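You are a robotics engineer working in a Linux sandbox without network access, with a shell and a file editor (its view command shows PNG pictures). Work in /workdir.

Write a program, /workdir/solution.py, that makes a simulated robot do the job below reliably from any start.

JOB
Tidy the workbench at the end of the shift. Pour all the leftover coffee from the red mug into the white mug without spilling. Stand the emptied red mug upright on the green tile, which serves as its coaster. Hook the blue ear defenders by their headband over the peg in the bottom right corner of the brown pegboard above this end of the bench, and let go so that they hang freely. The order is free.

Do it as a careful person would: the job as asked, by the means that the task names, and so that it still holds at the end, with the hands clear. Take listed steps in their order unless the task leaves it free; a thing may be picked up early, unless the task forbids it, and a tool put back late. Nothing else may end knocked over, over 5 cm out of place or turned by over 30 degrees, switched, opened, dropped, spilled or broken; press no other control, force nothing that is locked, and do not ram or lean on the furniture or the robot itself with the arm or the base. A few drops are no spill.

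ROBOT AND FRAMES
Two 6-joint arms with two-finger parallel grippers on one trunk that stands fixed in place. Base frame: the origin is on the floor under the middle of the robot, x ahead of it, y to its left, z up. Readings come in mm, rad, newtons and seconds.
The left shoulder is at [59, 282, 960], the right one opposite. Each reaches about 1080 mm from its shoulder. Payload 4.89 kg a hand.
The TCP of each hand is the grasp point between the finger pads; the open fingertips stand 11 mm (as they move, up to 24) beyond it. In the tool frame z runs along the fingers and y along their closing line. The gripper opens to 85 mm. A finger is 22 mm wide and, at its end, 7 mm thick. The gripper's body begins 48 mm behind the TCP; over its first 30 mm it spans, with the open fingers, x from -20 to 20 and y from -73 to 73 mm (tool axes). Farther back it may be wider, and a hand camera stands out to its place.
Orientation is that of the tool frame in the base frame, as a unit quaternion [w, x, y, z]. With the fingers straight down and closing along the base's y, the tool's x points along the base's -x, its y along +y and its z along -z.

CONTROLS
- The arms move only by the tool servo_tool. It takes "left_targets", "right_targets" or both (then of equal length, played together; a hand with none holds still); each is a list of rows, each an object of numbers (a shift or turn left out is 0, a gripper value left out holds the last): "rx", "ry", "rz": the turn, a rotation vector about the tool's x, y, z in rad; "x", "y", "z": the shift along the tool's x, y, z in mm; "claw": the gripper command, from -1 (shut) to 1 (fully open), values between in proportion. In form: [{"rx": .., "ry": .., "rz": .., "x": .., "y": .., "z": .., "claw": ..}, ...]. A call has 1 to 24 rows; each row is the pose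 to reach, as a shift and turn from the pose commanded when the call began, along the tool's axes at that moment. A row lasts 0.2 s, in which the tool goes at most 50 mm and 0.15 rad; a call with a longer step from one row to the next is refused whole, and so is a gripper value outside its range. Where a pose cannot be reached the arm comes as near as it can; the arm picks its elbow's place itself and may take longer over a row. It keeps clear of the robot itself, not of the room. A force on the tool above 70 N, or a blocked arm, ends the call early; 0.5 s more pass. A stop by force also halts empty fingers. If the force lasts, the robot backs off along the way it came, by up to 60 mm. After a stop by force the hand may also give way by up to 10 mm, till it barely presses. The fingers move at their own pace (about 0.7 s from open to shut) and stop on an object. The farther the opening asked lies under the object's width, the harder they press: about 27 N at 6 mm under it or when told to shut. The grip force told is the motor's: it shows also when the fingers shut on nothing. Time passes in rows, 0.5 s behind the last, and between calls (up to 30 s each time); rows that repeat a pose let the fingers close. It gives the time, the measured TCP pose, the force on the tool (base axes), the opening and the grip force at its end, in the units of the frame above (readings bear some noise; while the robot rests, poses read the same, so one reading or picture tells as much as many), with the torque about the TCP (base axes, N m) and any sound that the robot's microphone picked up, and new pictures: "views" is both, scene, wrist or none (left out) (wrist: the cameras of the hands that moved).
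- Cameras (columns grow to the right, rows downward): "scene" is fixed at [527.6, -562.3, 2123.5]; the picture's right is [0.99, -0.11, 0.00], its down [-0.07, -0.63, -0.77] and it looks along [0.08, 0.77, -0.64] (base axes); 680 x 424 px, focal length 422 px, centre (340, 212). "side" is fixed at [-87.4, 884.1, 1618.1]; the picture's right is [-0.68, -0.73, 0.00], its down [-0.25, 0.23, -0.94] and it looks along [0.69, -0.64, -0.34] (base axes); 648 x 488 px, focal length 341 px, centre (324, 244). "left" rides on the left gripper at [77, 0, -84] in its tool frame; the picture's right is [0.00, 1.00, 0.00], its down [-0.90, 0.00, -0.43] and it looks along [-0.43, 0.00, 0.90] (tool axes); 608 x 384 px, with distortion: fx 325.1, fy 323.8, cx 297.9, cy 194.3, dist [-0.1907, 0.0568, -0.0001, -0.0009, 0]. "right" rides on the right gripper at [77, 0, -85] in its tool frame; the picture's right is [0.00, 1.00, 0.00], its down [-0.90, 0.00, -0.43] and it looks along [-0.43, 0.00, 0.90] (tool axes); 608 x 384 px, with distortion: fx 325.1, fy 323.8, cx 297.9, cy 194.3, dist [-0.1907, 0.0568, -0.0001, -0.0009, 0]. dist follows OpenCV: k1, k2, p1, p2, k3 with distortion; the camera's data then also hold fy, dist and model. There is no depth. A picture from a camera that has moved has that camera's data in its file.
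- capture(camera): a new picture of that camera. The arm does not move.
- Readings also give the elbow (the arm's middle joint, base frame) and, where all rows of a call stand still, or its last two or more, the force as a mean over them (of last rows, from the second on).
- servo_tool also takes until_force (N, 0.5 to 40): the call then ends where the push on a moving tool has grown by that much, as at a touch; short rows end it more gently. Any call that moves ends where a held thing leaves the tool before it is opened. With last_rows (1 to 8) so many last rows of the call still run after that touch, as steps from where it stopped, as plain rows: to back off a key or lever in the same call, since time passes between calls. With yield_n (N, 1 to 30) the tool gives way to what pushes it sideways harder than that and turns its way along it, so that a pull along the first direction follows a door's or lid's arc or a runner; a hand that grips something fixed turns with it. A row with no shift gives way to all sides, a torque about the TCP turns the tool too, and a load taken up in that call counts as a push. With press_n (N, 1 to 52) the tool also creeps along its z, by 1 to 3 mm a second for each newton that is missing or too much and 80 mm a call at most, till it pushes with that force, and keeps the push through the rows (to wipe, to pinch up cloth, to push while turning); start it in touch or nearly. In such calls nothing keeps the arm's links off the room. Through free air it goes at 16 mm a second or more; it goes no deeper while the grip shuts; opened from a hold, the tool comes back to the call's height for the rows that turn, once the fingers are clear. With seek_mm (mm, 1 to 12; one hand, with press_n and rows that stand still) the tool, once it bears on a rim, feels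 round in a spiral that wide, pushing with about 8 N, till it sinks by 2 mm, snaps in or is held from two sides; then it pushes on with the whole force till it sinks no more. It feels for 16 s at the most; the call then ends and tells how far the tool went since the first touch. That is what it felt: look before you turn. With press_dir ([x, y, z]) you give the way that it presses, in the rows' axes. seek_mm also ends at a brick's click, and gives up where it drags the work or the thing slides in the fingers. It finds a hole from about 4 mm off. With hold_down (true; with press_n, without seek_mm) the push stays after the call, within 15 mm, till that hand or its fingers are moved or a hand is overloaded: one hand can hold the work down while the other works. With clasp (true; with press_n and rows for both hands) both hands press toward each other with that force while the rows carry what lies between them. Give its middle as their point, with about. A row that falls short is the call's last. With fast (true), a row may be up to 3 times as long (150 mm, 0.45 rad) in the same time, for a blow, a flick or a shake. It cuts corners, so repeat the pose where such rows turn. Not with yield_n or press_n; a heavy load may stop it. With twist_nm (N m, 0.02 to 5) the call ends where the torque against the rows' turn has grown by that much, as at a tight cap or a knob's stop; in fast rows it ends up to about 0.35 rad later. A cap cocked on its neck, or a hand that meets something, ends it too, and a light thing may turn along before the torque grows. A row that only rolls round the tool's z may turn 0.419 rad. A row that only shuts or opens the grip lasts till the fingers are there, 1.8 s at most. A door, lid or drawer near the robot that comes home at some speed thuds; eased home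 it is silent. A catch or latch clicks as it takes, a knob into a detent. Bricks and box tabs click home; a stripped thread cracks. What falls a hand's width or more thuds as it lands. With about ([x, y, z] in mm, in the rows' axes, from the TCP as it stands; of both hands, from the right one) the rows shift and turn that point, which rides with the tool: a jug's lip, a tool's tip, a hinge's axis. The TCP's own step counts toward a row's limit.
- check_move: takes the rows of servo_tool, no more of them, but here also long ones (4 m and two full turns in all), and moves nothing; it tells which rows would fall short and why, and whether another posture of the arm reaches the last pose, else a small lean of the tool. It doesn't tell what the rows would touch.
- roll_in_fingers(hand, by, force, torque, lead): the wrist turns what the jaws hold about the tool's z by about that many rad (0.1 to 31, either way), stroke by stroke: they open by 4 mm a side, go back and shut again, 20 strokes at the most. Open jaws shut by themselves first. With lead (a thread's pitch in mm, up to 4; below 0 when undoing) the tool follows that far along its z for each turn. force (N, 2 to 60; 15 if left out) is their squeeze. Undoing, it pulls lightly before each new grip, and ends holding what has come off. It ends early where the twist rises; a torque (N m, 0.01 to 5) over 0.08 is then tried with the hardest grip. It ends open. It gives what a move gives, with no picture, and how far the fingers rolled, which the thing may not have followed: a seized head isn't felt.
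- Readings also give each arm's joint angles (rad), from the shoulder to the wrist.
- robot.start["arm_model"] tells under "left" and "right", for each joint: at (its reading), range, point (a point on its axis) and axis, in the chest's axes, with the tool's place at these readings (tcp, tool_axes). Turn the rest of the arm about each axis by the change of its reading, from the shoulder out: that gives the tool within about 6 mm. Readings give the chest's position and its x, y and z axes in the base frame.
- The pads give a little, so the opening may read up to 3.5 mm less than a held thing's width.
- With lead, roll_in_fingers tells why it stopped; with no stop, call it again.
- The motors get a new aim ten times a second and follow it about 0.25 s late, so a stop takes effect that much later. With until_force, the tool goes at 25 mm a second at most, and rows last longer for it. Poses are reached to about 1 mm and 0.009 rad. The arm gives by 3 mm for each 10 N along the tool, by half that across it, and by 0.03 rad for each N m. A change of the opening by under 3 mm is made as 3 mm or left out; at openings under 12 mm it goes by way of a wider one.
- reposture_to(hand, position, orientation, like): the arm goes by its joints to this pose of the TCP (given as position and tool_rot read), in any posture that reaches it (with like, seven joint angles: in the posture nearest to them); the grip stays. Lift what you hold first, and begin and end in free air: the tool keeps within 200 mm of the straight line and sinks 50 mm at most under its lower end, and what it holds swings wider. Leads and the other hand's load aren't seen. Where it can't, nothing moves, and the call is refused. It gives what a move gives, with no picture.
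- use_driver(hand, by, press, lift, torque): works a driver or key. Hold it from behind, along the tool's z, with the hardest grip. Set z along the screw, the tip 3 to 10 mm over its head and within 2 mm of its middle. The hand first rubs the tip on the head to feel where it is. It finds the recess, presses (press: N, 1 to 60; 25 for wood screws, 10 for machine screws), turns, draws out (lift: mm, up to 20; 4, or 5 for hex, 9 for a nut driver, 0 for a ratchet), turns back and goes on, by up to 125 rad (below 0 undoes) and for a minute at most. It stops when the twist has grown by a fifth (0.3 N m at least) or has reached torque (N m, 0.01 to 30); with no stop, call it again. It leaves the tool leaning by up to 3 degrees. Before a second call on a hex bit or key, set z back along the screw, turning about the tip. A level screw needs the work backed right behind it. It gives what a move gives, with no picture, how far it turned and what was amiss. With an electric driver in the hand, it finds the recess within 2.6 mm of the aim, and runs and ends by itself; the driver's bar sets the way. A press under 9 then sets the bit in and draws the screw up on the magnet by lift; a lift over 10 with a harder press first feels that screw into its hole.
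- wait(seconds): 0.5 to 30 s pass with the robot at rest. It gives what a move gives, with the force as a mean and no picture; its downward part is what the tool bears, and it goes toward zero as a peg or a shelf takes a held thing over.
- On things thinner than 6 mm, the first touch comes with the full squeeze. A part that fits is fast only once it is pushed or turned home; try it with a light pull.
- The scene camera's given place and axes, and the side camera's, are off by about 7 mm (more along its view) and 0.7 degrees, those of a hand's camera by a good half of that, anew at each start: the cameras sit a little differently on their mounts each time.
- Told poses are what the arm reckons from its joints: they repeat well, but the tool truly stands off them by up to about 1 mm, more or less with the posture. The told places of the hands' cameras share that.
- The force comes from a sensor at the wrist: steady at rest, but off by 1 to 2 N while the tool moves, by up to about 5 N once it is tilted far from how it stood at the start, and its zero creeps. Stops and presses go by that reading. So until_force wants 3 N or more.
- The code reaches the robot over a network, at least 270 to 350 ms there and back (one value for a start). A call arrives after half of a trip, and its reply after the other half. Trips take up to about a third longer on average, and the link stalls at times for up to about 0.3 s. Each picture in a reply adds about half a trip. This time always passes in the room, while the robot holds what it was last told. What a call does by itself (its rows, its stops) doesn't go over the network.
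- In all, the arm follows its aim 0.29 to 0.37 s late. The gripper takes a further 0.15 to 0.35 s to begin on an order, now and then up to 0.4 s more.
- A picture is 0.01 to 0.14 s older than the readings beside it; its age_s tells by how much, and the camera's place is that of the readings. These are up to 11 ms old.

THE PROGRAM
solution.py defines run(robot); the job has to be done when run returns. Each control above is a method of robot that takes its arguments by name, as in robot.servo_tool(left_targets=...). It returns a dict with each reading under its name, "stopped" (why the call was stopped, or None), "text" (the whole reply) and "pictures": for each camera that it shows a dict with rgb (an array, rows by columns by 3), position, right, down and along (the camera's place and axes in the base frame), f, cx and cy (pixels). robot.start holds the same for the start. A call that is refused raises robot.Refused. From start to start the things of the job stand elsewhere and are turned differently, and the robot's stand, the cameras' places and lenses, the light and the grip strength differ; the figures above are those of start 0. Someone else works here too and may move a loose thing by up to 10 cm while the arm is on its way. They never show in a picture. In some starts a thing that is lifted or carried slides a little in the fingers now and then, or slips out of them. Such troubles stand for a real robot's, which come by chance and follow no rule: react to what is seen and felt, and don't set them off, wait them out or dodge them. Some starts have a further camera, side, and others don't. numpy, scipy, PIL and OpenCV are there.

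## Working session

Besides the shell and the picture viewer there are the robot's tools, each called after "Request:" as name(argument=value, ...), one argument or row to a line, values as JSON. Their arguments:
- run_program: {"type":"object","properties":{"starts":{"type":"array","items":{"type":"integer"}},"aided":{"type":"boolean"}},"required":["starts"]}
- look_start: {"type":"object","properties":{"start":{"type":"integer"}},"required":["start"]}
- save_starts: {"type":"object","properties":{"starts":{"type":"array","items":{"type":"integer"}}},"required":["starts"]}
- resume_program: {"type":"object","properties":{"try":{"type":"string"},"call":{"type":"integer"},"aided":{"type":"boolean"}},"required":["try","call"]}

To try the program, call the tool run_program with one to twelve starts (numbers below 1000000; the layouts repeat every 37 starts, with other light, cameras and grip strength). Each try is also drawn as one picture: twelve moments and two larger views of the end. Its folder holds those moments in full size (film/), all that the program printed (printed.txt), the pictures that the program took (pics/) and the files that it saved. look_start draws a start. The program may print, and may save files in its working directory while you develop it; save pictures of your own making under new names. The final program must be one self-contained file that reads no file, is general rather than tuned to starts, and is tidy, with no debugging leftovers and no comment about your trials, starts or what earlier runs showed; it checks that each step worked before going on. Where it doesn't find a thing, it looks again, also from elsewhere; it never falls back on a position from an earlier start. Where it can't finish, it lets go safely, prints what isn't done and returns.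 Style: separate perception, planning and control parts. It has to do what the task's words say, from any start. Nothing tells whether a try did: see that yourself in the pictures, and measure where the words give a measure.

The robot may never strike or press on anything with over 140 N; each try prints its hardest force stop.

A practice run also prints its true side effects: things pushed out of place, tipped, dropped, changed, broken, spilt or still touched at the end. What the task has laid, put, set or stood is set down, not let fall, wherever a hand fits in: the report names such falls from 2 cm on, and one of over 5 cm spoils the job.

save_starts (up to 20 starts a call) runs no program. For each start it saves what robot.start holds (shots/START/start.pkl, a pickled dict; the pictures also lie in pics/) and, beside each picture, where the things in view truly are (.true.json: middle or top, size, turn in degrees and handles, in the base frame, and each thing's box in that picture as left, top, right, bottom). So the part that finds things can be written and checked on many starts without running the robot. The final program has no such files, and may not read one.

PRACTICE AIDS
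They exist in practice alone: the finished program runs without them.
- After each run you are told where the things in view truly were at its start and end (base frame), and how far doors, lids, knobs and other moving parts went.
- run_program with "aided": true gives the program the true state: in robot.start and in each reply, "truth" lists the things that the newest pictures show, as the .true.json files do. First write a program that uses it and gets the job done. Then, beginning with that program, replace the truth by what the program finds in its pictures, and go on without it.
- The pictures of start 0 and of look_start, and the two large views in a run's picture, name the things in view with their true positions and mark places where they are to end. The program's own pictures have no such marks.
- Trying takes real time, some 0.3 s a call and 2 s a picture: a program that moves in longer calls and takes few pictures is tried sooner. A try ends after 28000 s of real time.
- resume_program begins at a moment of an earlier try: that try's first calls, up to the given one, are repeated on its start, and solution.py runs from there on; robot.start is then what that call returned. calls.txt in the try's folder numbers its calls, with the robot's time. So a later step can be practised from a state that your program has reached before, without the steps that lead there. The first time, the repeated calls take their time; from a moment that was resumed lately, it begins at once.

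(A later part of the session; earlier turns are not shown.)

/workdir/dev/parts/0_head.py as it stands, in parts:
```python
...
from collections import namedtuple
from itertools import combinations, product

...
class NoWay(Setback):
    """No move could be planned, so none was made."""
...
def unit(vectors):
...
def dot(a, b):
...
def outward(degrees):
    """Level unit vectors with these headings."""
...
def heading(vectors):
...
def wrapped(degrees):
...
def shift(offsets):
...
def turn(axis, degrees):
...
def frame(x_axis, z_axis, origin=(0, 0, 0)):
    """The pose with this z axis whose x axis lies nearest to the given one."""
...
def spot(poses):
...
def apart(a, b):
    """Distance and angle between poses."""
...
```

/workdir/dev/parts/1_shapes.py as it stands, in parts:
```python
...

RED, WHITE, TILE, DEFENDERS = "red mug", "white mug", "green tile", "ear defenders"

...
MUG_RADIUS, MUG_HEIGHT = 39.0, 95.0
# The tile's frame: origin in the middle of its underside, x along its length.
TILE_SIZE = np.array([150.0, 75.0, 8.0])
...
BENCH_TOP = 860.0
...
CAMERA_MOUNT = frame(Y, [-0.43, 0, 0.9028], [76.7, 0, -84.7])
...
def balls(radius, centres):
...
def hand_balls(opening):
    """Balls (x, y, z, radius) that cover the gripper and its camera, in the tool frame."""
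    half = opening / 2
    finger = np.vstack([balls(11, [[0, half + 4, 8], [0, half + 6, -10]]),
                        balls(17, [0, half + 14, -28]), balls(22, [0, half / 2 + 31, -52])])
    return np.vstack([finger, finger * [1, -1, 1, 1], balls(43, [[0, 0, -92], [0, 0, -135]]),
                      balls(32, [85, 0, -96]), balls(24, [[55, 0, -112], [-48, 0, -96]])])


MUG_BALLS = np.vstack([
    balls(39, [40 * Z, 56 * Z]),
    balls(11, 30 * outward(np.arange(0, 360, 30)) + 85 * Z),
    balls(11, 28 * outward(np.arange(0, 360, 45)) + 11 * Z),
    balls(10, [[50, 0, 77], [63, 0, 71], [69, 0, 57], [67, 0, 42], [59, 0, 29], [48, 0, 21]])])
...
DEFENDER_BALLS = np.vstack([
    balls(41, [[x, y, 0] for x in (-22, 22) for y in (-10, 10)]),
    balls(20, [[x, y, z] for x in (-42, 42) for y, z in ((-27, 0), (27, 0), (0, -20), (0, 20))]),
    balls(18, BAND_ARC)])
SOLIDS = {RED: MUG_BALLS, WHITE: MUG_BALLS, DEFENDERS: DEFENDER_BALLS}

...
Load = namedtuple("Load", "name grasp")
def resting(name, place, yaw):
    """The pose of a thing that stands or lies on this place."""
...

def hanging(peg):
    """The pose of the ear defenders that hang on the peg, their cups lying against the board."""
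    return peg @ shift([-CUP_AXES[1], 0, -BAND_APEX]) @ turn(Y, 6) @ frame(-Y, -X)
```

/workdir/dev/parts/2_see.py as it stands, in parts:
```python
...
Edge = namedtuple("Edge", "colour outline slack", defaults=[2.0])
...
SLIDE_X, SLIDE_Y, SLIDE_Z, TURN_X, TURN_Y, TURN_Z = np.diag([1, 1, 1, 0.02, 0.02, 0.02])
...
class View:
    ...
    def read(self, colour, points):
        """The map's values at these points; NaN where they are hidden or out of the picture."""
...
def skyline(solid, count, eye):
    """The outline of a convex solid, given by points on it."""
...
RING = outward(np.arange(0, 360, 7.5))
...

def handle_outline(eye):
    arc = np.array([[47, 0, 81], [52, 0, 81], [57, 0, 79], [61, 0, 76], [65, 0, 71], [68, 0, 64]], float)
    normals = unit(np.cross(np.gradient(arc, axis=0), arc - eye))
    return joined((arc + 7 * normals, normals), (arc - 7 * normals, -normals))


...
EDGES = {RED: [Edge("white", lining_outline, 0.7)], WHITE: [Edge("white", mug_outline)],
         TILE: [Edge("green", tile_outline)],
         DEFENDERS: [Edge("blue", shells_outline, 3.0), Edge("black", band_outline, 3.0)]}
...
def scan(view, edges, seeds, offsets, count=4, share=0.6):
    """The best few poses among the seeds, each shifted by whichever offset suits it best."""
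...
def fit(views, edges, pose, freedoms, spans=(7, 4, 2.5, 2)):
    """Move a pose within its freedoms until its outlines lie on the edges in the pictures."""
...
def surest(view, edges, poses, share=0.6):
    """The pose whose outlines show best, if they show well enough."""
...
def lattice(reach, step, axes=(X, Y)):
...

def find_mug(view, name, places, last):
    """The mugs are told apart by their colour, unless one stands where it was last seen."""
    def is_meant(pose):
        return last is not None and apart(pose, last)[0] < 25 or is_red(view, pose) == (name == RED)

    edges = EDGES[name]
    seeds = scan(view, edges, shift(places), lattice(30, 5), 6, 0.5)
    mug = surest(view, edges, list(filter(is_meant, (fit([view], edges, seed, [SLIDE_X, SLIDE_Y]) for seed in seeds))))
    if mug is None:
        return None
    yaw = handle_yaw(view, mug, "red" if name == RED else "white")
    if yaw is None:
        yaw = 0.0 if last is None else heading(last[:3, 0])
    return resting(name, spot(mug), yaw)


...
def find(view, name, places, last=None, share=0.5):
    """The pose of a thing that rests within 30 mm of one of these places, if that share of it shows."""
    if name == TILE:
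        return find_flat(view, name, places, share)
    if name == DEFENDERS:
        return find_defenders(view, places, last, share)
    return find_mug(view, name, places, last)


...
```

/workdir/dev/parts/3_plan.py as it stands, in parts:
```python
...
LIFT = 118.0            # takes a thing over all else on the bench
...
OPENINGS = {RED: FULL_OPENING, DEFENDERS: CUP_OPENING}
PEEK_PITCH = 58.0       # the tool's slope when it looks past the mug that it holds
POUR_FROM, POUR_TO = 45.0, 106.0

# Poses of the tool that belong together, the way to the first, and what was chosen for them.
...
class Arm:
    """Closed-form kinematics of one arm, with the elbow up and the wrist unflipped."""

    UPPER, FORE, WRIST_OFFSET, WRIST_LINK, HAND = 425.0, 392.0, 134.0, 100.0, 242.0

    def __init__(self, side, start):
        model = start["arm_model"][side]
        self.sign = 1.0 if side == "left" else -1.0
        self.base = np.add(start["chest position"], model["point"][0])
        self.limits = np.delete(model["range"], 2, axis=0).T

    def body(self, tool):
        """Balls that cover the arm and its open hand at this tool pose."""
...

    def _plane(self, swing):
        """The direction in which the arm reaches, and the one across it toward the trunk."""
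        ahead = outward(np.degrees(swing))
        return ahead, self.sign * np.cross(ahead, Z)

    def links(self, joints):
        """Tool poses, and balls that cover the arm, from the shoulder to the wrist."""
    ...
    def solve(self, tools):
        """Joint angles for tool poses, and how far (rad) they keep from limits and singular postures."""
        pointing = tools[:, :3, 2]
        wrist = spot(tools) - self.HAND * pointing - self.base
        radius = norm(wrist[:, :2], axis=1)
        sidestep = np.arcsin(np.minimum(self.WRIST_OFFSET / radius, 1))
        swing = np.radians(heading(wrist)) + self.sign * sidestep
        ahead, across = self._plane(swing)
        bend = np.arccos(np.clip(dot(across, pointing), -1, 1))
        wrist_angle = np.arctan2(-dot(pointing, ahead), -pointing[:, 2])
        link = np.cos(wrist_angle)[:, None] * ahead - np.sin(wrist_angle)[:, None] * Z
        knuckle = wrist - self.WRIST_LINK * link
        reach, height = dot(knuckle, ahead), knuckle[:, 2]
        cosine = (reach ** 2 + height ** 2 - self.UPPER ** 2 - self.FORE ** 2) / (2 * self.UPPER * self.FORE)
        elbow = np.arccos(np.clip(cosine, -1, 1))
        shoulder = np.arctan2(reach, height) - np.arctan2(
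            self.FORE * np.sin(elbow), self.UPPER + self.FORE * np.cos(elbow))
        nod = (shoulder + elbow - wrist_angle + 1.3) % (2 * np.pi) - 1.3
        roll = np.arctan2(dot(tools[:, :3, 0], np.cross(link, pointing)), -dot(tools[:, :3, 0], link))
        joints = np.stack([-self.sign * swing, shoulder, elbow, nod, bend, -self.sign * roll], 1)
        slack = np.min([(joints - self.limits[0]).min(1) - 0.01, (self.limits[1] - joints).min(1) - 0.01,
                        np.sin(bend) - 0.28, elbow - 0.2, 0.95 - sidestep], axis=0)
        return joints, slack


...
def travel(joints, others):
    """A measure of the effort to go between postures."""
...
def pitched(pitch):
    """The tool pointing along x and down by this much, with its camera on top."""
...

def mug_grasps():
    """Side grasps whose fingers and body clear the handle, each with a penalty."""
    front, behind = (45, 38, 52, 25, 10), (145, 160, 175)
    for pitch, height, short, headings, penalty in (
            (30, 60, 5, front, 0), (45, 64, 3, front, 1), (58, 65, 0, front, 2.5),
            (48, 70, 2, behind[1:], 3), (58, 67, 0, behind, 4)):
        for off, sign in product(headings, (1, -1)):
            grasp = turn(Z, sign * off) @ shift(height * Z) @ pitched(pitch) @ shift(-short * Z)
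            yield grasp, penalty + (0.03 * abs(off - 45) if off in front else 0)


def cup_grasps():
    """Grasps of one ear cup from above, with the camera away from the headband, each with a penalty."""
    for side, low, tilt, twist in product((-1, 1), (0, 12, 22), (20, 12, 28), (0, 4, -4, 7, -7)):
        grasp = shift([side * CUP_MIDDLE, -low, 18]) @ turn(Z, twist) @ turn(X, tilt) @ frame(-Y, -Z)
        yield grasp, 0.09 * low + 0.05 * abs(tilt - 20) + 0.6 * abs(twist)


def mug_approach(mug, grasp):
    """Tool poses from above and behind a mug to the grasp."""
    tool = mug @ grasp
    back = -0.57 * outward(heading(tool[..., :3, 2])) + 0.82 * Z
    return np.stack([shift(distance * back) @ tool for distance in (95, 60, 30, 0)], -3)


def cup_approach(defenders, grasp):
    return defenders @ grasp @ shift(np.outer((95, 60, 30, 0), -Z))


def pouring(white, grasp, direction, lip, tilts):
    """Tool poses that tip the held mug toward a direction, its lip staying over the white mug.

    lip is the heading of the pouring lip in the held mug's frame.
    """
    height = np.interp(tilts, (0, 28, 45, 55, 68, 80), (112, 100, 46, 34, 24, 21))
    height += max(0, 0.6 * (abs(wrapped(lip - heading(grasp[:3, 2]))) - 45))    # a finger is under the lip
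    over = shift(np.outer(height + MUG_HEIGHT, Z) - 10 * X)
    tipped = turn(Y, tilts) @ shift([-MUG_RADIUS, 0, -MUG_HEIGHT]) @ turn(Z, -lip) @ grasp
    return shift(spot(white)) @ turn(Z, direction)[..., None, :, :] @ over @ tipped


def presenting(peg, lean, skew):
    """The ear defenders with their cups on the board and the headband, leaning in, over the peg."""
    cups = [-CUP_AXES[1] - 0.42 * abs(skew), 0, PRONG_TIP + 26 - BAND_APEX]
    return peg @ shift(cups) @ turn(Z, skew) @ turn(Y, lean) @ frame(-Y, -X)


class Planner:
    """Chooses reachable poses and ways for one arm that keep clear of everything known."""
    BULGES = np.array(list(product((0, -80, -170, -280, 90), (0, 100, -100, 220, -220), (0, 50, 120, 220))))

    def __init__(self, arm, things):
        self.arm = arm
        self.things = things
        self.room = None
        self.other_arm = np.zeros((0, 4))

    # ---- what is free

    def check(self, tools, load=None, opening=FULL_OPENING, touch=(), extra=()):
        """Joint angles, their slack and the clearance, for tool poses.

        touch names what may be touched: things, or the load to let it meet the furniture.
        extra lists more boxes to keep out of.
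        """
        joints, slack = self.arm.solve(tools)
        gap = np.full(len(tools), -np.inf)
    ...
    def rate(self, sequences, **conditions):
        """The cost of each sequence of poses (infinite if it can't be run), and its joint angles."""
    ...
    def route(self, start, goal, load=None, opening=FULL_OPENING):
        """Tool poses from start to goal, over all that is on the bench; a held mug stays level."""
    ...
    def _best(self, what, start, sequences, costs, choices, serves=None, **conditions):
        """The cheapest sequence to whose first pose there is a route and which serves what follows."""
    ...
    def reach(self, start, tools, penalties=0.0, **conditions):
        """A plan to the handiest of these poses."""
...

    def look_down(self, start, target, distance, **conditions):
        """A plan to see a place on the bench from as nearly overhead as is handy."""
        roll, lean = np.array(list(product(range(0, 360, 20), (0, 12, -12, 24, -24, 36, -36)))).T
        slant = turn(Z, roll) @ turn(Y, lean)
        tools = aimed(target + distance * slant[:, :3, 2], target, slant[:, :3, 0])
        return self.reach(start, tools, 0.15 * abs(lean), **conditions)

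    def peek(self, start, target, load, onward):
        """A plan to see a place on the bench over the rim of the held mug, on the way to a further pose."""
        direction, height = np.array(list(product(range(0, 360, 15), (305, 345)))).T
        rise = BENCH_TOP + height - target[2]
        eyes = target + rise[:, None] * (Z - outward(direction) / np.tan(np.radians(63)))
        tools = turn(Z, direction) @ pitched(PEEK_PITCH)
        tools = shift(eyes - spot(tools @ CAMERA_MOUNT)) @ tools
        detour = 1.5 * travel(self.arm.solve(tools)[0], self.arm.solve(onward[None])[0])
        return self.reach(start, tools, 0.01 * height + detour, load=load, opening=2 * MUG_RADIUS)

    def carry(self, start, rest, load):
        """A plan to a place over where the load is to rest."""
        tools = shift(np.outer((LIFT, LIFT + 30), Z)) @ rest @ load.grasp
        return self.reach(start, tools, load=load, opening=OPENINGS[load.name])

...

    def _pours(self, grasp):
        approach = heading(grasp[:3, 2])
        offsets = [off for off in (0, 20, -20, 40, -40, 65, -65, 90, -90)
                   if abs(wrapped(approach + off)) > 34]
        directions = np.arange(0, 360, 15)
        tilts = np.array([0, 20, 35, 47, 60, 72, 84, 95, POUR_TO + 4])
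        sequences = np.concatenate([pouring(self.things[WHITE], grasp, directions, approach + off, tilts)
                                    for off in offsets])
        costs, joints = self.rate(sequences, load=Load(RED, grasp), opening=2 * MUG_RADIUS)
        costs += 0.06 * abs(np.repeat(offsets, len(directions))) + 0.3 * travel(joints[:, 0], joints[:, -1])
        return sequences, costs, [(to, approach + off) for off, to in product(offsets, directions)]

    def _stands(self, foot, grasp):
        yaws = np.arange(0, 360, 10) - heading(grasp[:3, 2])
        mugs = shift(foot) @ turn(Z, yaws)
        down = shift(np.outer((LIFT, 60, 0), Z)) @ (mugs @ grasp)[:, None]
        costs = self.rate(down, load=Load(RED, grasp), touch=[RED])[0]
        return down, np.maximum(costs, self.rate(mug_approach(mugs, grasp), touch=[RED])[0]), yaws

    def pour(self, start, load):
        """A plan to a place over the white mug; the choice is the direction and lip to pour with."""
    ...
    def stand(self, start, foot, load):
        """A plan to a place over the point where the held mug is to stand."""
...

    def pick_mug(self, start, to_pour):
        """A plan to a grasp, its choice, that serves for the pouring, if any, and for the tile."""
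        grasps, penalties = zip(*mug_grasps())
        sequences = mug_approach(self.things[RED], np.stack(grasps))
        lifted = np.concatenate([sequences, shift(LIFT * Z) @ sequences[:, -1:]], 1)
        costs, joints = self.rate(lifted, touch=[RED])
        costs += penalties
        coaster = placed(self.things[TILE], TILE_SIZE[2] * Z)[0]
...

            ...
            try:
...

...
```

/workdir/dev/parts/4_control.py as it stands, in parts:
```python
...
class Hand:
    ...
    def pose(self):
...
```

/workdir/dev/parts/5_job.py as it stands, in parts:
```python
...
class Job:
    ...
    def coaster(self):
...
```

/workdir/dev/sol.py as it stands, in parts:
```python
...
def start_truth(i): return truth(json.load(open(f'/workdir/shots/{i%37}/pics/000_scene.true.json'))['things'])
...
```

View /tmp/m.png

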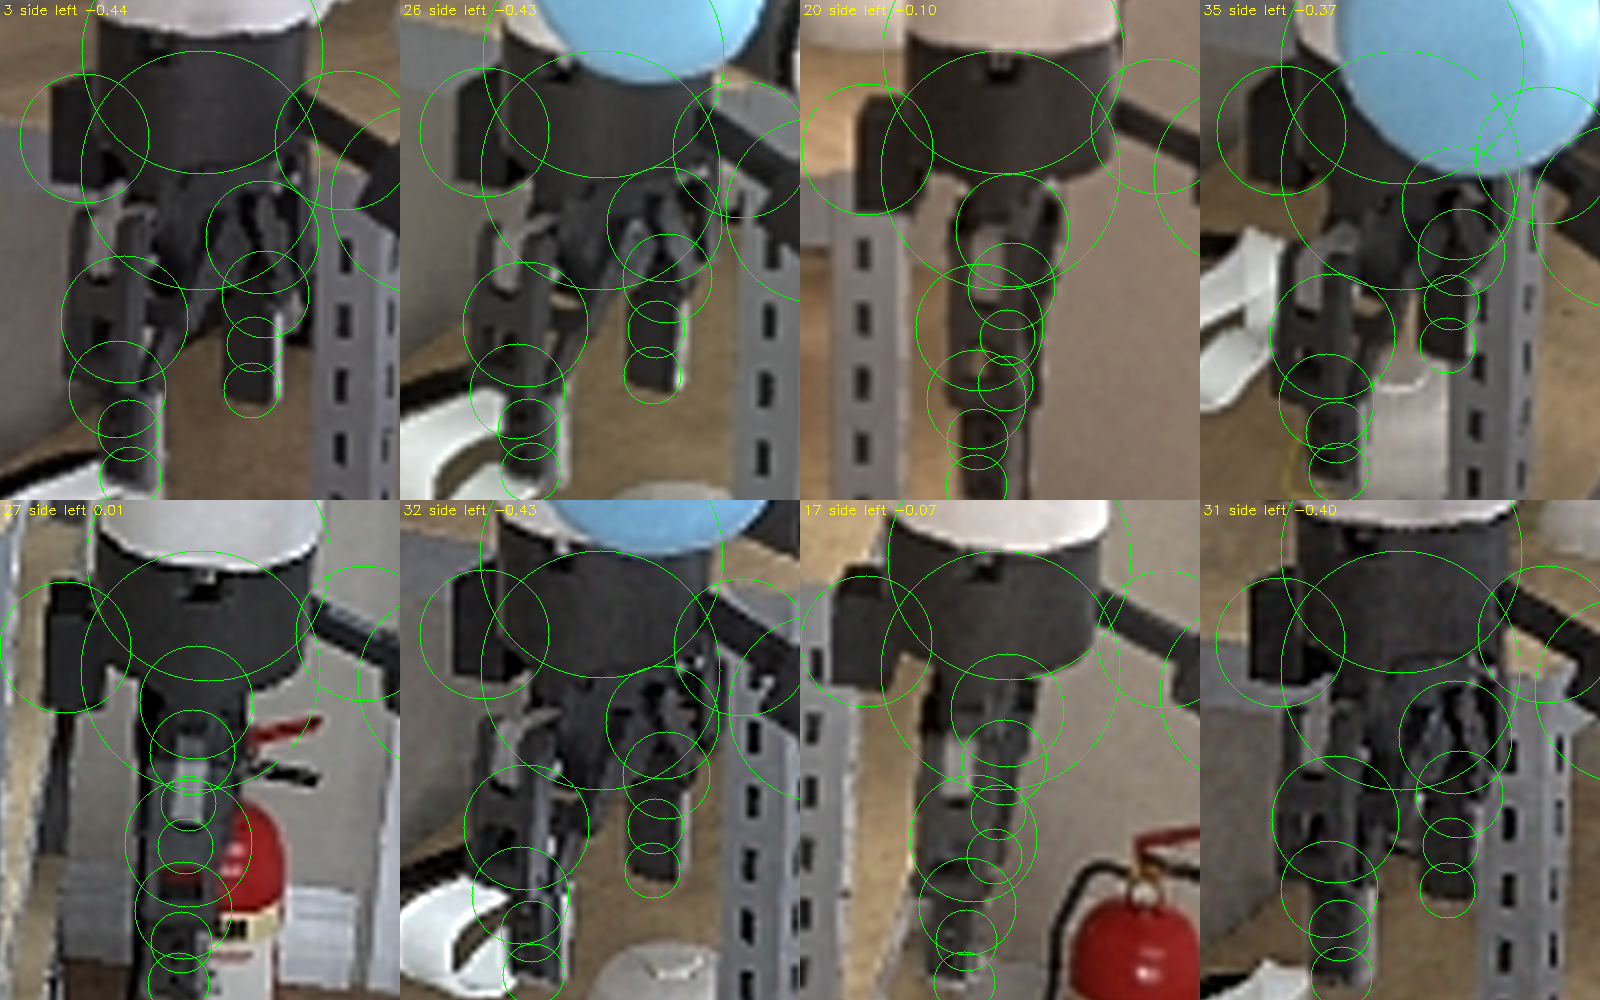

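```bash
cd /workdir/dev; cp -r parts parts_v1; python3 - <<'E'
def edit(p,*pairs):
    s=open(p).read()
    for a,b in pairs:
        assert s.count(a)==1,(p,a,s.count(a))
        s=s.replace(a,b)
    open(p,'w').write(s)
def between(p,a,b,new):
    s=open(p).read();i=s.index(a);j=s.index(b,i) if b else len(s);open(p,'w').write(s[:i]+new+s[j:])
edit('parts/0_head.py',("from itertools","from copy import copy\nfrom itertools"))
edit('parts/1_shapes.py',
('RED, WHITE, TILE, DEFENDERS = "red mug", "white mug", "green tile", "ear defenders"','RED, WHITE, TILE, DEFENDERS, ROLL = "red mug", "white mug", "green tile", "ear defenders", "tape roll"'),
("# The tile's frame","ROLL_RADIUS, ROLL_HEIGHT = 64.0, 45.0\n# The tile's frame"),
("balls(32, [85, 0, -96]), balls(24, [[55, 0, -112], [-48, 0, -96]])])","balls(32, [85, 0, -96]), balls(24, [55, 0, -112]), balls(14, [[-45, 0, -82], [-45, 0, -106]])])"),
("SOLIDS = {RED: MUG_BALLS, WHITE: MUG_BALLS, DEFENDERS: DEFENDER_BALLS}","""ROLL_BALLS = balls(22, (ROLL_RADIUS - 15) * outward(np.arange(0, 360, 24)) + (ROLL_HEIGHT - 15) * Z)
SOLIDS = {RED: MUG_BALLS, WHITE: MUG_BALLS, DEFENDERS: DEFENDER_BALLS, ROLL: ROLL_BALLS}"""))
edit('parts/2_see.py',
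("def handle_outline(eye):",'''def roll_outline(eye):
    return skyline(np.vstack([ROLL_RADIUS * RING, ROLL_RADIUS * RING + ROLL_HEIGHT * Z]), 56, eye)


def handle_outline(eye):'''),
('''         TILE: [Edge("green", tile_outline)],''','''         TILE: [Edge("green", tile_outline)], ROLL: [Edge("white", roll_outline, 4.0)],'''),
('''    edges = EDGES[name]
    seeds = scan(view, edges, shift(places), lattice(30, 5), 6, 0.5)
    mug = surest(view, edges, list(filter(is_meant, (fit([view], edges, seed, [SLIDE_X, SLIDE_Y]) for seed in seeds))))
''','''    mug = surest(view, EDGES[name], list(filter(is_meant, round_candidates(view, name, places))))
'''),
('''def find_mug(view''','''def round_candidates(view, name, places):
    seeds = scan(view, EDGES[name], shift(places), lattice(30, 5), 6, 0.5)
    return [fit([view], EDGES[name], seed, [SLIDE_X, SLIDE_Y]) for seed in seeds]


def find_mug(view'''),
('''    if name == DEFENDERS:
        return find_defenders''','''    if name == ROLL:
        return surest(view, EDGES[name], round_candidates(view, name, places))
    if name == DEFENDERS:
        return find_defenders'''))
P='parts/3_plan.py'
edit(P,
('''PEEK_PITCH = 58.0       # the tool's slope when it looks past the mug that it holds
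POUR_FROM, POUR_TO = 45.0, 106.0
''','''PEEK_TILT = 25.0        # of the held mug, when the camera looks past it
POUR_FROM, POUR_TO = 45.0, 106.0
PLAIN, FLIPPED = 1, -1  # the wrist's postures: the first suits work from above, the second from the side
'''),
("with the elbow up and the wrist unflipped.","with the elbow up and the wrist in one of its postures."),
('''        self.limits = np.delete(model["range"], 2, axis=0).T
''','''        self.limits = np.delete(model["range"], 2, axis=0).T
        self.posture = PLAIN
'''),
('''    def _plane(self''','''    def threshold(self):
        """Joint angles next to where the wrist passes into its other posture, and the tool's pose there."""
        joints = np.array([0, 0, 1.5, 0.3, 0.4 * self.posture, 0])
        return joints, self.links(joints[None])[0][0]

    def _plane(self'''),
('''        bend = np.arccos(np.clip(dot(across, pointing), -1, 1))
        wrist_angle = np.arctan2(-dot(pointing, ahead), -pointing[:, 2])
''','''        bend = self.posture * np.arccos(np.clip(dot(across, pointing), -1, 1))
        wrist_angle = np.arctan2(-self.posture * dot(pointing, ahead), -self.posture * pointing[:, 2])
'''),
("np.sin(bend) - 0.28","abs(np.sin(bend)) - 0.28"),
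('''    # ---- what is free
''','''    def in_posture(self, posture):
        """The same planner for the arm with its wrist in this posture."""
        planner = copy(self)
        planner.arm = copy(self.arm)
        planner.arm.posture = posture
        return planner

    # ---- what is free
'''),
('''    def look_down(self''','''    def approach_flip(self, start):
        return self.reach(start, self.arm.threshold()[1][None])

    def look_down(self'''))
between(P,"def mug_grasps","def cup_grasps",'''def side_grasps():
    """Grasps round the mug's middle, from the side away from its handle, each with a penalty."""
    for pitch, height, short, penalty in ((20, 48, 4, 0), (30, 58, 5, 5)):
        for off in (0, 18, -18, 35, -35, 50, -50):
            yield turn(Z, off) @ shift(height * Z) @ pitched(pitch) @ shift(-short * Z), penalty + 0.01 * abs(off)


def top_grasps():
    """Grasps of the mug from above, with the fingers on either side of the handle, each with a penalty."""
    for side, off in product((0, 180), (0, 30, -30)):
        yield turn(Z, side + off) @ shift((MUG_HEIGHT - 20) * Z) @ frame(X, -Z), 0.02 * abs(off)


''')
between(P,"def mug_approach","def cup_approach",'''def mug_approach(mug, grasp):
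    """Tool poses from above and behind a mug to the grasp."""
    tool = mug @ grasp
    back = unit(Z - 0.9 * tool[..., :3, 2])
    return np.stack([shift(distance * back) @ tool for distance in (105, 65, 30, 0)], -3)


''')
between(P,"def pouring","def presenting",'''def pouring(white, grasp, direction, lip, tilts):
    """Tool poses that tip the held mug toward a direction, its lip staying over the white mug.

    lip is the heading of the pouring lip in the held mug's frame. It stays high enough for the
    finger that lies under it.
    """
    height = np.interp(tilts, (0, 25, 45, 55, 68, 80, 95), (112, 104, 68, 57, 46, 38, 31))
    height += 0.4 * max(0, grasp[2, 3] - MUG_HEIGHT / 2)
    over = shift(np.outer(height + MUG_HEIGHT, Z) - 10 * X)
    tipped = turn(Y, tilts) @ shift([-MUG_RADIUS, 0, -MUG_HEIGHT]) @ turn(Z, -lip) @ grasp
    return shift(spot(white)) @ turn(Z, direction)[..., None, :, :] @ over @ tipped


def turning(mug, grasp, angle):
    """Tool poses that turn the mug where it stands, barely lifted."""
    return shift(4 * Z) @ mug @ turn(Z, np.linspace(0, angle, 10)) @ grasp


''')
between(P,"    def peek(self","    def carry",'''    def peek(self, start, target, load, onward):
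        """A plan to see a place on the bench beside the held mug, on the way to a further pose."""
        direction, side, height = np.array(list(product(range(0, 360, 10), (1, -1), (265, 300)))).T
        level = turn(Z, -heading(load.grasp[:3, 2])) @ load.grasp
        cameras = turn(Z, direction) @ turn(X, side * PEEK_TILT) @ level @ CAMERA_MOUNT
        rays = cameras[:, :3, 2] + 0.76 * side[:, None] * cameras[:, :3, 0]
        cameras[:, :3, 3] = target + rays * ((BENCH_TOP + height - target[2]) / rays[:, 2])[:, None]
        tools = cameras @ inv(CAMERA_MOUNT)
        detour = 3 * travel(self.arm.solve(tools)[0], self.arm.solve(onward[None])[0])
        return self.reach(start, tools, 0.01 * height + detour, load=load, opening=2 * MUG_RADIUS)

''')
between(P,"    def _pours(self","    def _stands",'''    def _pours(self, grasp):
        """The mug is tipped sideways, so that its weight comes to lie on the lower finger."""
        offsets, directions = np.array([90, -90, 70, -70]), np.arange(0, 360, 10)
        lips = wrapped(heading(grasp[:3, 2]) + offsets)
        tilts = np.array([PEEK_TILT, 35, 47, 60, 72, 84, 95, POUR_TO + 4])
        sequences = np.concatenate([pouring(self.things[WHITE], grasp, directions, lip, tilts) for lip in lips])
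        costs = self.rate(sequences, load=Load(RED, grasp), opening=2 * MUG_RADIUS)[0]
        penalties = 0.15 * (90 - abs(offsets)) + np.interp(abs(lips), (30, 40, 90), (30, 1.5, 0))
        choices = [(direction, lip) for lip, direction in product(lips, directions)]
        return sequences, costs + np.repeat(penalties, len(directions)), choices

''')
between(P,"    def pick_mug",None,'''    def _picks(self, mugs, to_pour):
        """For each pose of the red mug and each side grasp: the approach, and the cost of all that follows."""
        grasps, penalties = zip(*side_grasps())
        sequences = mug_approach(mugs[:, None], np.stack(grasps))
        lifted = np.concatenate([sequences, shift(LIFT * Z) @ sequences[:, :, -1:]], 2)
        costs, joints = self.rate(lifted.reshape(-1, 5, 4, 4), touch=[RED])
        costs, joints = costs.reshape(len(mugs), -1) + penalties, joints[:, -1].reshape(len(mugs), -1, 6)
        for index in np.flatnonzero(np.isfinite(costs).any(0)):
            stages = [self._pours(grasps[index])] if to_pour else []
            total, last = costs[:, index, None], joints[:, index, None]
            for poses, stage_costs, _ in stages + [self._stands(coaster(self.things[TILE]), grasps[index])]:
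                first = self.arm.solve(poses[:, 0])[0]
                total = (total[:, None] + travel(first[:, None], last[:, None])).min(2) + stage_costs
                last = first[None]
            costs[:, index] = total.min(1)
        return sequences, costs, grasps

    def pick_mug(self, start, to_pour):
        """A plan to a grasp, its choice, that serves for the pouring, if any, and for the tile."""
        def serves(plan):
            tool, load = shift(LIFT * Z) @ plan.poses[-1], Load(RED, plan.choice)
            try:
                return self.stand(self.pour(tool, load).poses[0] if to_pour else tool, coaster(self.things[TILE]), load)
            except NoWay:
                return None

        sequences, costs, grasps = self._picks(self.things[RED][None], to_pour)
        return self._best("the red mug", start, sequences[0], costs[0], grasps, serves)

    def _turns(self, angle):
        mug, (grasps, penalties) = self.things[RED], zip(*top_grasps())
        sequences = mug_approach(mug, np.stack(grasps))
        costs = self.rate(sequences, touch=[RED])[0] + penalties
        for index in np.flatnonzero(np.isfinite(costs)):
            grasp = grasps[index]
            costs[index] += self.rate(turning(mug, grasp, angle)[None], load=Load(RED, grasp), touch=[RED])[0][0]
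        return sequences, costs, grasps

    def mug_turn(self, to_pour):
        """The angle by which to turn the red mug so that it can be taken from the side; mostly 0."""
        angles = np.arange(-220, 221, 20)
        costs = self.in_posture(FLIPPED)._picks(self.things[RED] @ turn(Z, angles), to_pour)[1].min(1)
        for index in np.flatnonzero(np.isfinite(costs) & (angles != 0)):
            costs[index] += 2 + 0.006 * abs(angles[index]) + self.in_posture(PLAIN)._turns(angles[index])[1].min()
        if not np.isfinite(costs).any():
            raise NoWay("there is no clear way to take the red mug")
        return angles[costs.argmin()]

    def pick_to_turn(self, start, angle):
        """A plan to a grasp from above, its choice, with which the red mug can be turned by this angle."""
        return self._best("the red mug", start, *self._turns(angle))


''')
edit('parts/1_shapes.py',('def hanging(peg):','''def coaster(tile):
    """The middle of the tile's top."""
    return spot(tile) + TILE_SIZE[2] * Z


def hanging(peg):'''))
E
tail -5 parts/3_plan.py; head -3 parts/4_control.py
cat > plantest.py <<'E'
from sol import *
ROLLS=pickle.load(open('rollpos.pkl','rb'))
def setup(i,rng=None):
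    s=pickle.load(open(f'/workdir/shots/{i}/start.pkl','rb'));th,peg,room=start_truth(i);th[ROLL]=shift(ROLLS[i]);moved=''
    if rng is not None:
        for _ in range(200):
            n=[RED,WHITE,TILE][rng.integers(3)];T=shift(rng.uniform(40,100)*outward(rng.uniform(0,360)))@th[n]@turn(Z,rng.uniform(-30,30))
            l=spot(inv(room)@T)
            if -650<l[0]<-90 and l[1]>-215 and all(norm(spot(T)[:2]-spot(P)[:2])>130 for k,P in th.items() if k!=n):th[n]=T;moved=f'{n} {l[:2]}';break
    side='left' if room[1,3]>0 else 'right';P=Planner(Arm(side,s),th);P.room=room
    O=Arm('right' if side=='left' else 'left',s);P.other_arm=O.body(shift([330,O.sign*400,1330])@frame(-X,-Z))
    return P,th,peg,room,moved
def test(i,rng=None,verbose=True):
    P,th,peg,room,moved=setup(i,rng);del th[DEFENDERS];out=[];t0=time.time()
    cur=shift([450,P.arm.sign*330,1330])@frame(-X,-Z);ry=heading(room[:3,0])
    def rows(p,v=18,w=3.2):
        d,a=apart(p.route[:-1],p.route[1:]);return int(np.maximum(d/v,a/w).sum())
    def info(p,**k):
        j,sl,g=P.check(p.poses,**k);return f'[s{sl.min():.2f} g{g.min():.0f} r{rows(p)}]'
    def look(n,d=300):
        nonlocal cur
        t=spot(th[n])*[1,1,0]+920*Z;p=P.look_down(cur,t,d);cur=p.poses[0];out.append(f'L{np.degrees(np.arccos(unit(spot(cur@CAMERA_MOUNT)-t)[2])):.0f}')
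    try:
        look(RED);a=P.mug_turn(True);out.append(f'turn {a}')
        if a: p=P.pick_to_turn(cur,a);th[RED]=th[RED]@turn(Z,a);cur=mug_approach(th[RED],p.choice)[0]
        P.approach_flip(cur);P=P.in_posture(FLIPPED);cur=P.arm.threshold()[1]
        look(WHITE);look(RED)
        p=P.pick_mug(cur,True);G=p.choice;L=Load(RED,G)
        out.append(f'mug p{-np.degrees(np.arcsin(G[2,2])):.0f} o{heading(G[:3,2]):.0f} h{heading(p.poses[-1][:3,2])-ry:.0f}'+info(p,touch=[RED]))
        cur=shift(LIFT*Z)@p.poses[-1]
        p=P.peek(cur,spot(th[WHITE])+70*Z,L,P.pour(cur,L).poses[0]);cur=p.poses[0];out.append(f'pk{rows(p)}')
        p=P.pour(cur,L);l=wrapped(p.choice[1]-heading(G[:3,2]));out.append(f'pour h{wrapped(p.choice[0]-l-ry):.0f} l{l:.0f}'+info(p,load=L,opening=78));cur=p.poses[0]
        p=P.peek(cur,spot(th[TILE]),L,P.stand(cur,coaster(th[TILE]),L).poses[0]);cur=p.poses[0];out.append(f'pk{rows(p)}')
        p=P.stand(cur,coaster(th[TILE]),L);out.append(f'stand h{heading(p.poses[-1][:3,2])-ry:.0f}'+info(p,load=L,touch=[RED]))
        th[RED]=resting(RED,coaster(th[TILE]),p.choice);cur=mug_approach(th[RED],G)[0];look(RED)
        ok=True
    except Setback as e: out.append('FAIL '+str(e));ok=False
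    if verbose or not ok:print(i,moved,' '.join(out),f'{time.time()-t0:.0f}s',flush=True)
    return ok
if __name__=='__main__':
    if sys.argv[1]=='rand':
        rng=np.random.default_rng(int(sys.argv[2]));print(sum(test(i,rng,False) for i in range(37)))
    else:
        for i in(range(int(sys.argv[2]),37,2) if sys.argv[1]=='all' else map(int,sys.argv[1:])):test(i)
E
export OMP_NUM_THREADS=1; (python3 plantest.py all 0 > /tmp/a.txt 2>&1 & python3 plantest.py all 1 > /tmp/b.txt 2>&1; wait); sort -n /tmp/a.txt /tmp/b.txt
```

```text
    def pick_to_turn(self, start, angle):
        """A plan to a grasp from above, its choice, with which the red mug can be turned by this angle."""
        return self._best("the red mug", start, *self._turns(angle))


# ======================================================================================
# Control
# ======================================================================================
0  L0 turn 0 L12 L12 mug p20 o50 h-55[s0.18 g6 r16] pk16 pour h-10 l90[s0.48 g12 r5] pk10 stand h-20[s0.70 g14 r11] L24 5s
1  L0 turn 120 L12 L12 mug p20 o0 h-35[s0.51 g6 r12] pk13 pour h10 l90[s0.61 g10 r6] pk16 stand h-20[s0.71 g14 r11] L24 6s
2  L0 turn -120 L12 L12 mug p20 o0 h-20[s0.36 g6 r14] pk12 pour h20 l90[s0.32 g10 r6] pk12 stand h-20[s0.67 g14 r11] L12 7s
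3  L0 turn -120 L24 L12 mug p20 o0 h-3[s0.62 g6 r13] pk13 pour h20 l-90[s0.33 g12 r6] pk19 stand h-10[s0.72 g14 r11] L24 5s
4  L0 turn 0 L12 L12 mug p20 o50 h-10[s0.50 g6 r12] pk8 pour h10 l90[s0.59 g11 r6] pk15 stand h-20[s0.71 g14 r12] L24 5s
5  L0 turn -80 L12 L12 mug p20 o-35 h50[s0.20 g6 r13] pk9 pour h25 l-90[s0.42 g11 r6] pk12 stand h15[s0.36 g3 r12] L12 5s
6  L0 turn -140 L12 L12 mug p20 o-18 h9[s0.55 g6 r12] pk10 pour h20 l-90[s0.41 g11 r6] pk7 stand h-10[s0.61 g14 r16] L24 5s
7  L0 turn -80 L12 L12 mug p20 o0 h-12[s0.20 g21 r12] pk10 pour h0 l-90[s0.37 g11 r6] pk15 stand h10[s0.53 g14 r11] L12 6s
8  L0 FAIL there is no clear way to take the red mug 1s
9  L0 turn 140 L12 L12 mug p20 o35 h-3[s0.16 g20 r12] pk11 pour h-10 l90[s0.51 g11 r5] pk10 stand h-20[s0.69 g14 r11] L24 5s
10  L0 turn -80 L12 L12 mug p20 o0 h1[s0.58 g6 r13] pk9 pour h30 l90[s0.57 g11 r6] pk18 stand h0[s0.66 g14 r11] L24 5s
11  L0 turn 0 L12 L12 mug p20 o0 h-9[s0.50 g6 r12] pk11 pour h30 l90[s0.58 g12 r6] pk16 stand h-20[s0.38 g14 r12] L36 5s
12  L0 turn 0 L12 L12 mug p20 o-50 h-11[s0.32 g13 r12] pk12 pour h10 l-90[s0.35 g11 r6] pk18 stand h-10[s0.68 g14 r11] L12 5s
13  L0 turn 0 L12 L12 mug p20 o50 h-63[s0.18 g6 r14] pk18 pour h-10 l90[s0.50 g12 r5] pk16 stand h-40[s0.60 g14 r11] L24 5s
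14  L0 turn -60 L12 L12 mug p20 o0 h6[s0.46 g6 r19] pk8 pour h30 l90[s0.56 g12 r6] pk15 stand h0[s0.68 g14 r11] L24 6s
15  L0 turn 80 L12 L12 mug p20 o0 h-51[s0.33 g6 r12] pk15 pour h-10 l90[s0.43 g11 r5] pk15 stand h-30[s0.59 g14 r11] L12 7s
16  L0 turn 100 L12 L12 mug p20 o0 h-56[s0.26 g6 r17] pk22 pour h-20 l-90[s0.64 g12 r6] pk5 stand h-40[s0.56 g14 r11] L24 5s
17  L0 turn 140 L12 L12 mug p20 o0 h-24[s0.55 g6 r12] pk10 pour h0 l90[s0.59 g12 r5] pk13 stand h-20[s0.60 g14 r11] L24 6s
18  L0 turn 100 L12 L12 mug p20 o0 h-50[s0.37 g6 r12] pk12 pour h-20 l90[s0.30 g11 r5] pk15 stand h-30[s0.55 g14 r15] L24 6s
19  L0 turn 140 L12 L12 mug p20 o0 h40[s0.16 g6 r12] pk14 pour h25 l90[s0.34 g12 r6] pk22 stand h25[s0.40 g14 r11] L12 4s
20  L0 turn 140 L24 L12 mug p20 o35 h-8[s0.46 g6 r12] pk18 pour h-10 l90[s0.68 g11 r5] pk19 stand h-10[s0.69 g14 r11] L12 5s
21  L0 turn 0 L12 L12 mug p20 o-50 h-26[s0.41 g17 r13] pk14 pour h0 l-90[s0.11 g12 r15] pk9 stand h-20[s0.66 g14 r11] L12 5s
22  L0 turn -100 L12 L12 mug p20 o0 h-25[s0.35 g21 r13] pk14 pour h10 l90[s0.65 g12 r6] pk12 stand h-20[s0.71 g14 r11] L24 6s
23  L0 turn 60 L12 L12 mug p20 o35 h-14[s0.33 g21 r12] pk14 pour h10 l90[s0.66 g11 r6] pk15 stand h-10[s0.71 g14 r11] L24 5s
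24  L0 turn 140 L12 L12 mug p20 o0 h-3[s0.44 g6 r13] pk8 pour h20 l90[s0.44 g10 r6] pk15 stand h-10[s0.72 g14 r12] L24 7s
25  L0 turn 160 L12 L12 mug p20 o0 h-14[s0.61 g5 r12] pk8 pour h10 l90[s0.61 g12 r6] pk13 stand h-20[s0.66 g14 r11] L24 5s
26  L0 turn -100 L12 L12 mug p20 o0 h-13[s0.46 g6 r12] pk10 pour h10 l90[s0.66 g11 r6] pk14 stand h-20[s0.71 g14 r11] L24 5s
27  L0 turn 0 L12 L12 mug p20 o50 h-18[s0.50 g6 r12] pk9 pour h10 l90[s0.62 g12 r6] pk11 stand h-20[s0.70 g14 r11] L24 5s
28  L0 turn 100 L12 L12 mug p20 o50 h-13[s0.32 g6 r12] pk10 pour h20 l90[s0.57 g12 r6] pk15 stand h-30[s0.68 g14 r11] L24 7s
29  L0 turn 100 L12 L12 mug p20 o0 h49[s0.30 g6 r13] pk10 pour h45 l90[s0.51 g12 r6] pk17 stand h25[s0.40 g14 r11] L12 5s
30  L0 turn -120 L12 L12 mug p20 o0 h-26[s0.31 g13 r13] pk13 pour h20 l90[s0.55 g10 r6] pk16 stand h-10[s0.60 g14 r11] L12 8s
31  L0 turn 0 L12 L12 mug p20 o-50 h-17[s0.52 g6 r14] pk15 pour h10 l-90[s0.37 g12 r6] pk4 stand h-20[s0.67 g14 r11] L12 6s
32  L0 turn 0 L12 L12 mug p20 o50 h-72[s0.07 g6 r17] pk18 pour h-20 l90[s0.31 g12 r5] pk13 stand h-40[s0.60 g14 r11] L12 6s
33  L0 turn 0 L12 L12 mug p20 o0 h4[s0.49 g6 r12] pk8 pour h0 l90[s0.67 g12 r5] pk10 stand h-20[s0.70 g14 r11] L24 5s
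34  L0 turn -120 L12 L12 mug p20 o18 h-15[s0.39 g17 r12] pk11 pour h-20 l90[s0.52 g12 r5] pk15 stand h-40[s0.39 g12 r15] L24 5s
35  L0 turn 80 L12 L12 mug p20 o0 h-52[s0.24 g6 r16] pk10 pour h-20 l90[s0.31 g11 r6] pk13 stand h-40[s0.52 g14 r11] L12 5s
36  L0 turn 0 L12 L12 mug p20 o35 h-57[s0.06 g6 r33] pk9 pour h-30 l90[s0.14 g12 r6] pk7 stand h-30[s0.66 g14 r11] L24 5s
```

```bash
cd /workdir/dev; cat > t4.py <<'E'
from plantest import *
P,th,peg,room,_=setup(8);del th[DEFENDERS];F=P.in_posture(FLIPPED);ry=heading(room[:3,0])
G=list(side_grasps())[0][0];L=Load(RED,G)
print('pour',np.isfinite(F._pours(G)[1]).sum(),'stand',np.isfinite(F._stands(coaster(th[TILE]),G)[1]).sum())
for h in range(-40,140,10):
    m=resting(RED,spot(th[RED]),h+ry);j,s,g=F.check(mug_approach(m,G),touch=[RED]);print('pick',h,s.round(2).tolist(),g,j[0].round(1))
for h in range(-40,140,10):
    m=resting(RED,coaster(th[TILE]),h+ry);j,s,g=F.check(mug_approach(m,G),touch=[RED]);print('stand',h,s.round(2).tolist(),g,j[0].round(1))
E
export OMP_NUM_THREADS=1; python3 t4.py; (python3 plantest.py rand 1 > /tmp/a.txt 2>&1 & python3 plantest.py rand 2 > /tmp/b.txt 2>&1; wait); cat /tmp/a.txt /tmp/b.txt
```

```text
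pour 9 stand 0
pick -40 [0.31, 0.31, 0.22, 0.14] [-77.2 -62.8 -49.5 -38.4] [ 0.8  0.9  1.4  4.3 -2.4  2.7]
pick -30 [0.29, 0.18, 0.08, -0.0] [-64.9 -51.8 -39.6 -29.2] [ 0.8  0.8  1.5  4.5 -2.5  2.6]
pick -20 [0.13, 0.0, -0.11, -0.2] [-48.  -37.6  -inf  -inf] [ 0.9  0.7  1.6  4.6 -2.6  2.5]
pick -10 [-0.09, -0.15, -0.01, 0.09] [-42.8  -inf -29.5 -22.1] [ 0.9  0.7  1.7  4.8 -2.7  2.3]
pick 0 [0.0, 0.07, 0.06, 0.06] [-37.3 -24.6 -13.4 -13.9] [ 0.9  0.6  1.8 -1.1 -2.8  1.9]
pick 10 [0.06, 0.08, 0.09, 0.11] [-25.1 -21.9 -15.7 -19.7] [ 0.9  0.4  1.9 -0.7 -2.8  1.4]
pick 20 [0.13, 0.16, 0.2, 0.23] [-26.2 -34.3 -37.  -36.2] [ 0.9  0.2  2.  -0.3 -2.7  1. ]
pick 30 [0.27, 0.32, 0.36, 0.39] [-31.9 -23.8 -15.6  -8.4] [ 0.8  0.   2.2 -0.1 -2.6  0.6]
pick 40 [0.36, 0.38, 0.39, 0.4] [ 9.2 20.  28.5  6.1] [ 0.7 -0.2  2.3  0.1 -2.3  0.3]
pick 50 [0.19, 0.23, 0.27, 0.31] [51.9 46.6 31.3  6.1] [ 0.5 -0.4  2.5  0.1 -1.9  0.1]
pick 60 [-0.13, 0.03, 0.13, 0.2] [-inf  6.3  6.4  6.1] [-0.  -0.7  2.6 -0.1 -1.3 -0.1]
pick 70 [-0.62, -0.21, -0.0, 0.11] [ -inf  -inf -14.6  -4.6] [-0.8 -0.8  2.7 -0.6 -0.5 -0.8]
pick 80 [-0.62, -0.22, -0.01, 0.11] [ -inf  -inf -11.1  -1.2] [-1.2 -0.2  2.9 -1.1 -0.4 -2.2]
pick 90 [-0.16, 0.01, 0.08, 0.14] [ -inf -24.9 -18.1 -20.6] [-1.1  0.   2.8 -1.  -0.5 -2.3]
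pick 100 [0.05, 0.1, 0.07, 0.06] [-45.9 -60.2 -66.2 -73.2] [-0.9  0.2  2.6 -1.1 -0.5 -2.3]
pick 110 [-0.06, 0.15, 0.11, 0.08] [ -88.1  -91.8  -98.6 -108.4] [-0.8  0.3  2.5 -1.2 -0.5 -2.5]
pick 120 [-0.19, -0.03, 0.12, 0.14] [  -inf -125.7 -130.8 -135.3] [-0.7  0.4  2.3  4.9 -0.6 -2.6]
pick 130 [-0.07, -0.2, -0.06, 0.04] [-167.1   -inf -160.3 -143.6] [-0.6  0.4  2.2  4.8 -0.6 -2.6]
stand -40 [0.05, -0.09, -0.21, -0.07] [-61.4 -49.7  -inf -91. ] [ 0.3  0.8  1.4  4.7 -2.7  2.2]
stand -30 [-0.09, 0.07, 0.06, 0.06] [-47.4 -36.7 -24.8 -22.4] [ 0.4  0.7  1.5 -1.2 -2.8  1.9]
stand -20 [0.07, 0.08, 0.09, 0.11] [-32.5 -28.2 -21.9 -19.4] [ 0.4  0.5  1.6 -0.8 -2.8  1.4]
stand -10 [0.14, 0.17, 0.2, 0.22] [-30.1 -35.3 -37.  -36.6] [ 0.3  0.4  1.8 -0.4 -2.7  0.9]
stand 0 [0.28, 0.32, 0.35, 0.37] [-30.3 -24.  -17.9 -12.6] [ 0.3  0.2  2.  -0.1 -2.5  0.6]
stand 10 [0.45, 0.48, 0.51, 0.52] [ 6.4 14.1 20.4 10. ] [ 0.2  0.   2.1  0.1 -2.3  0.3]
stand 20 [0.44, 0.46, 0.49, 0.5] [ 11.8  -4.2 -17.2 -26.7] [ 0.1 -0.1  2.2  0.1 -2.   0.2]
stand 30 [0.35, 0.4, 0.43, 0.46] [  7.7 -10.2 -26.1 -39.7] [-0.2 -0.3  2.3  0.1 -1.7  0. ]
stand 40 [0.27, 0.34, 0.39, 0.43] [  5.6 -15.2 -32.6 -47.1] [-0.4 -0.4  2.4  0.1 -1.2 -0.1]
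stand 50 [0.25, 0.32, 0.38, 0.42] [ -7.6 -29.7 -47.7 -62.4] [-0.7 -0.3  2.4  0.  -0.8 -0.3]
stand 60 [0.24, 0.31, 0.36, 0.39] [-70.8 -73.4 -77.7 -90.2] [-0.9 -0.2  2.4 -0.1 -0.5 -0.6]
stand 70 [0.1, 0.15, 0.19, 0.23] [-136.4 -140.6 -124.8 -132.9] [-1.   0.   2.3 -0.4 -0.4 -1.1]
stand 80 [0.06, 0.07, 0.08, 0.11] [-191.  -179.1 -182.7 -187.3] [-1.   0.2  2.2 -0.8 -0.3 -1.6]
stand 90 [0.03, 0.08, 0.06, 0.06] [-212.6 -223.4 -229.6 -237.1] [-1.   0.4  2.1 -1.1 -0.4 -2. ]
stand 100 [-0.17, -0.07, 0.06, 0.09] [  -inf -254.1 -262.7 -247.6] [-0.9  0.5  2.   4.9 -0.5 -2.3]
stand 110 [0.03, -0.09, -0.19, -0.1] [-259.7 -267.1   -inf   -inf] [-0.9  0.6  1.9  4.7 -0.6 -2.5]
stand 120 [0.19, 0.09, -0.0, -0.08] [-225.7 -247.  -234.4 -221.5] [-0.8  0.7  1.7  4.6 -0.6 -2.6]
stand 130 [0.31, 0.23, 0.15, 0.09] [-225.  -224.6 -212.6 -199.8] [-0.8  0.7  1.6  4.4 -0.7 -2.7]
8 red mug [-529.4 -172.5] L0 FAIL there is no clear way to take the red mug 2s
36
8 red mug [-543.9 -171.1] L0 FAIL there is no clear way to take the red mug 2s
36
```

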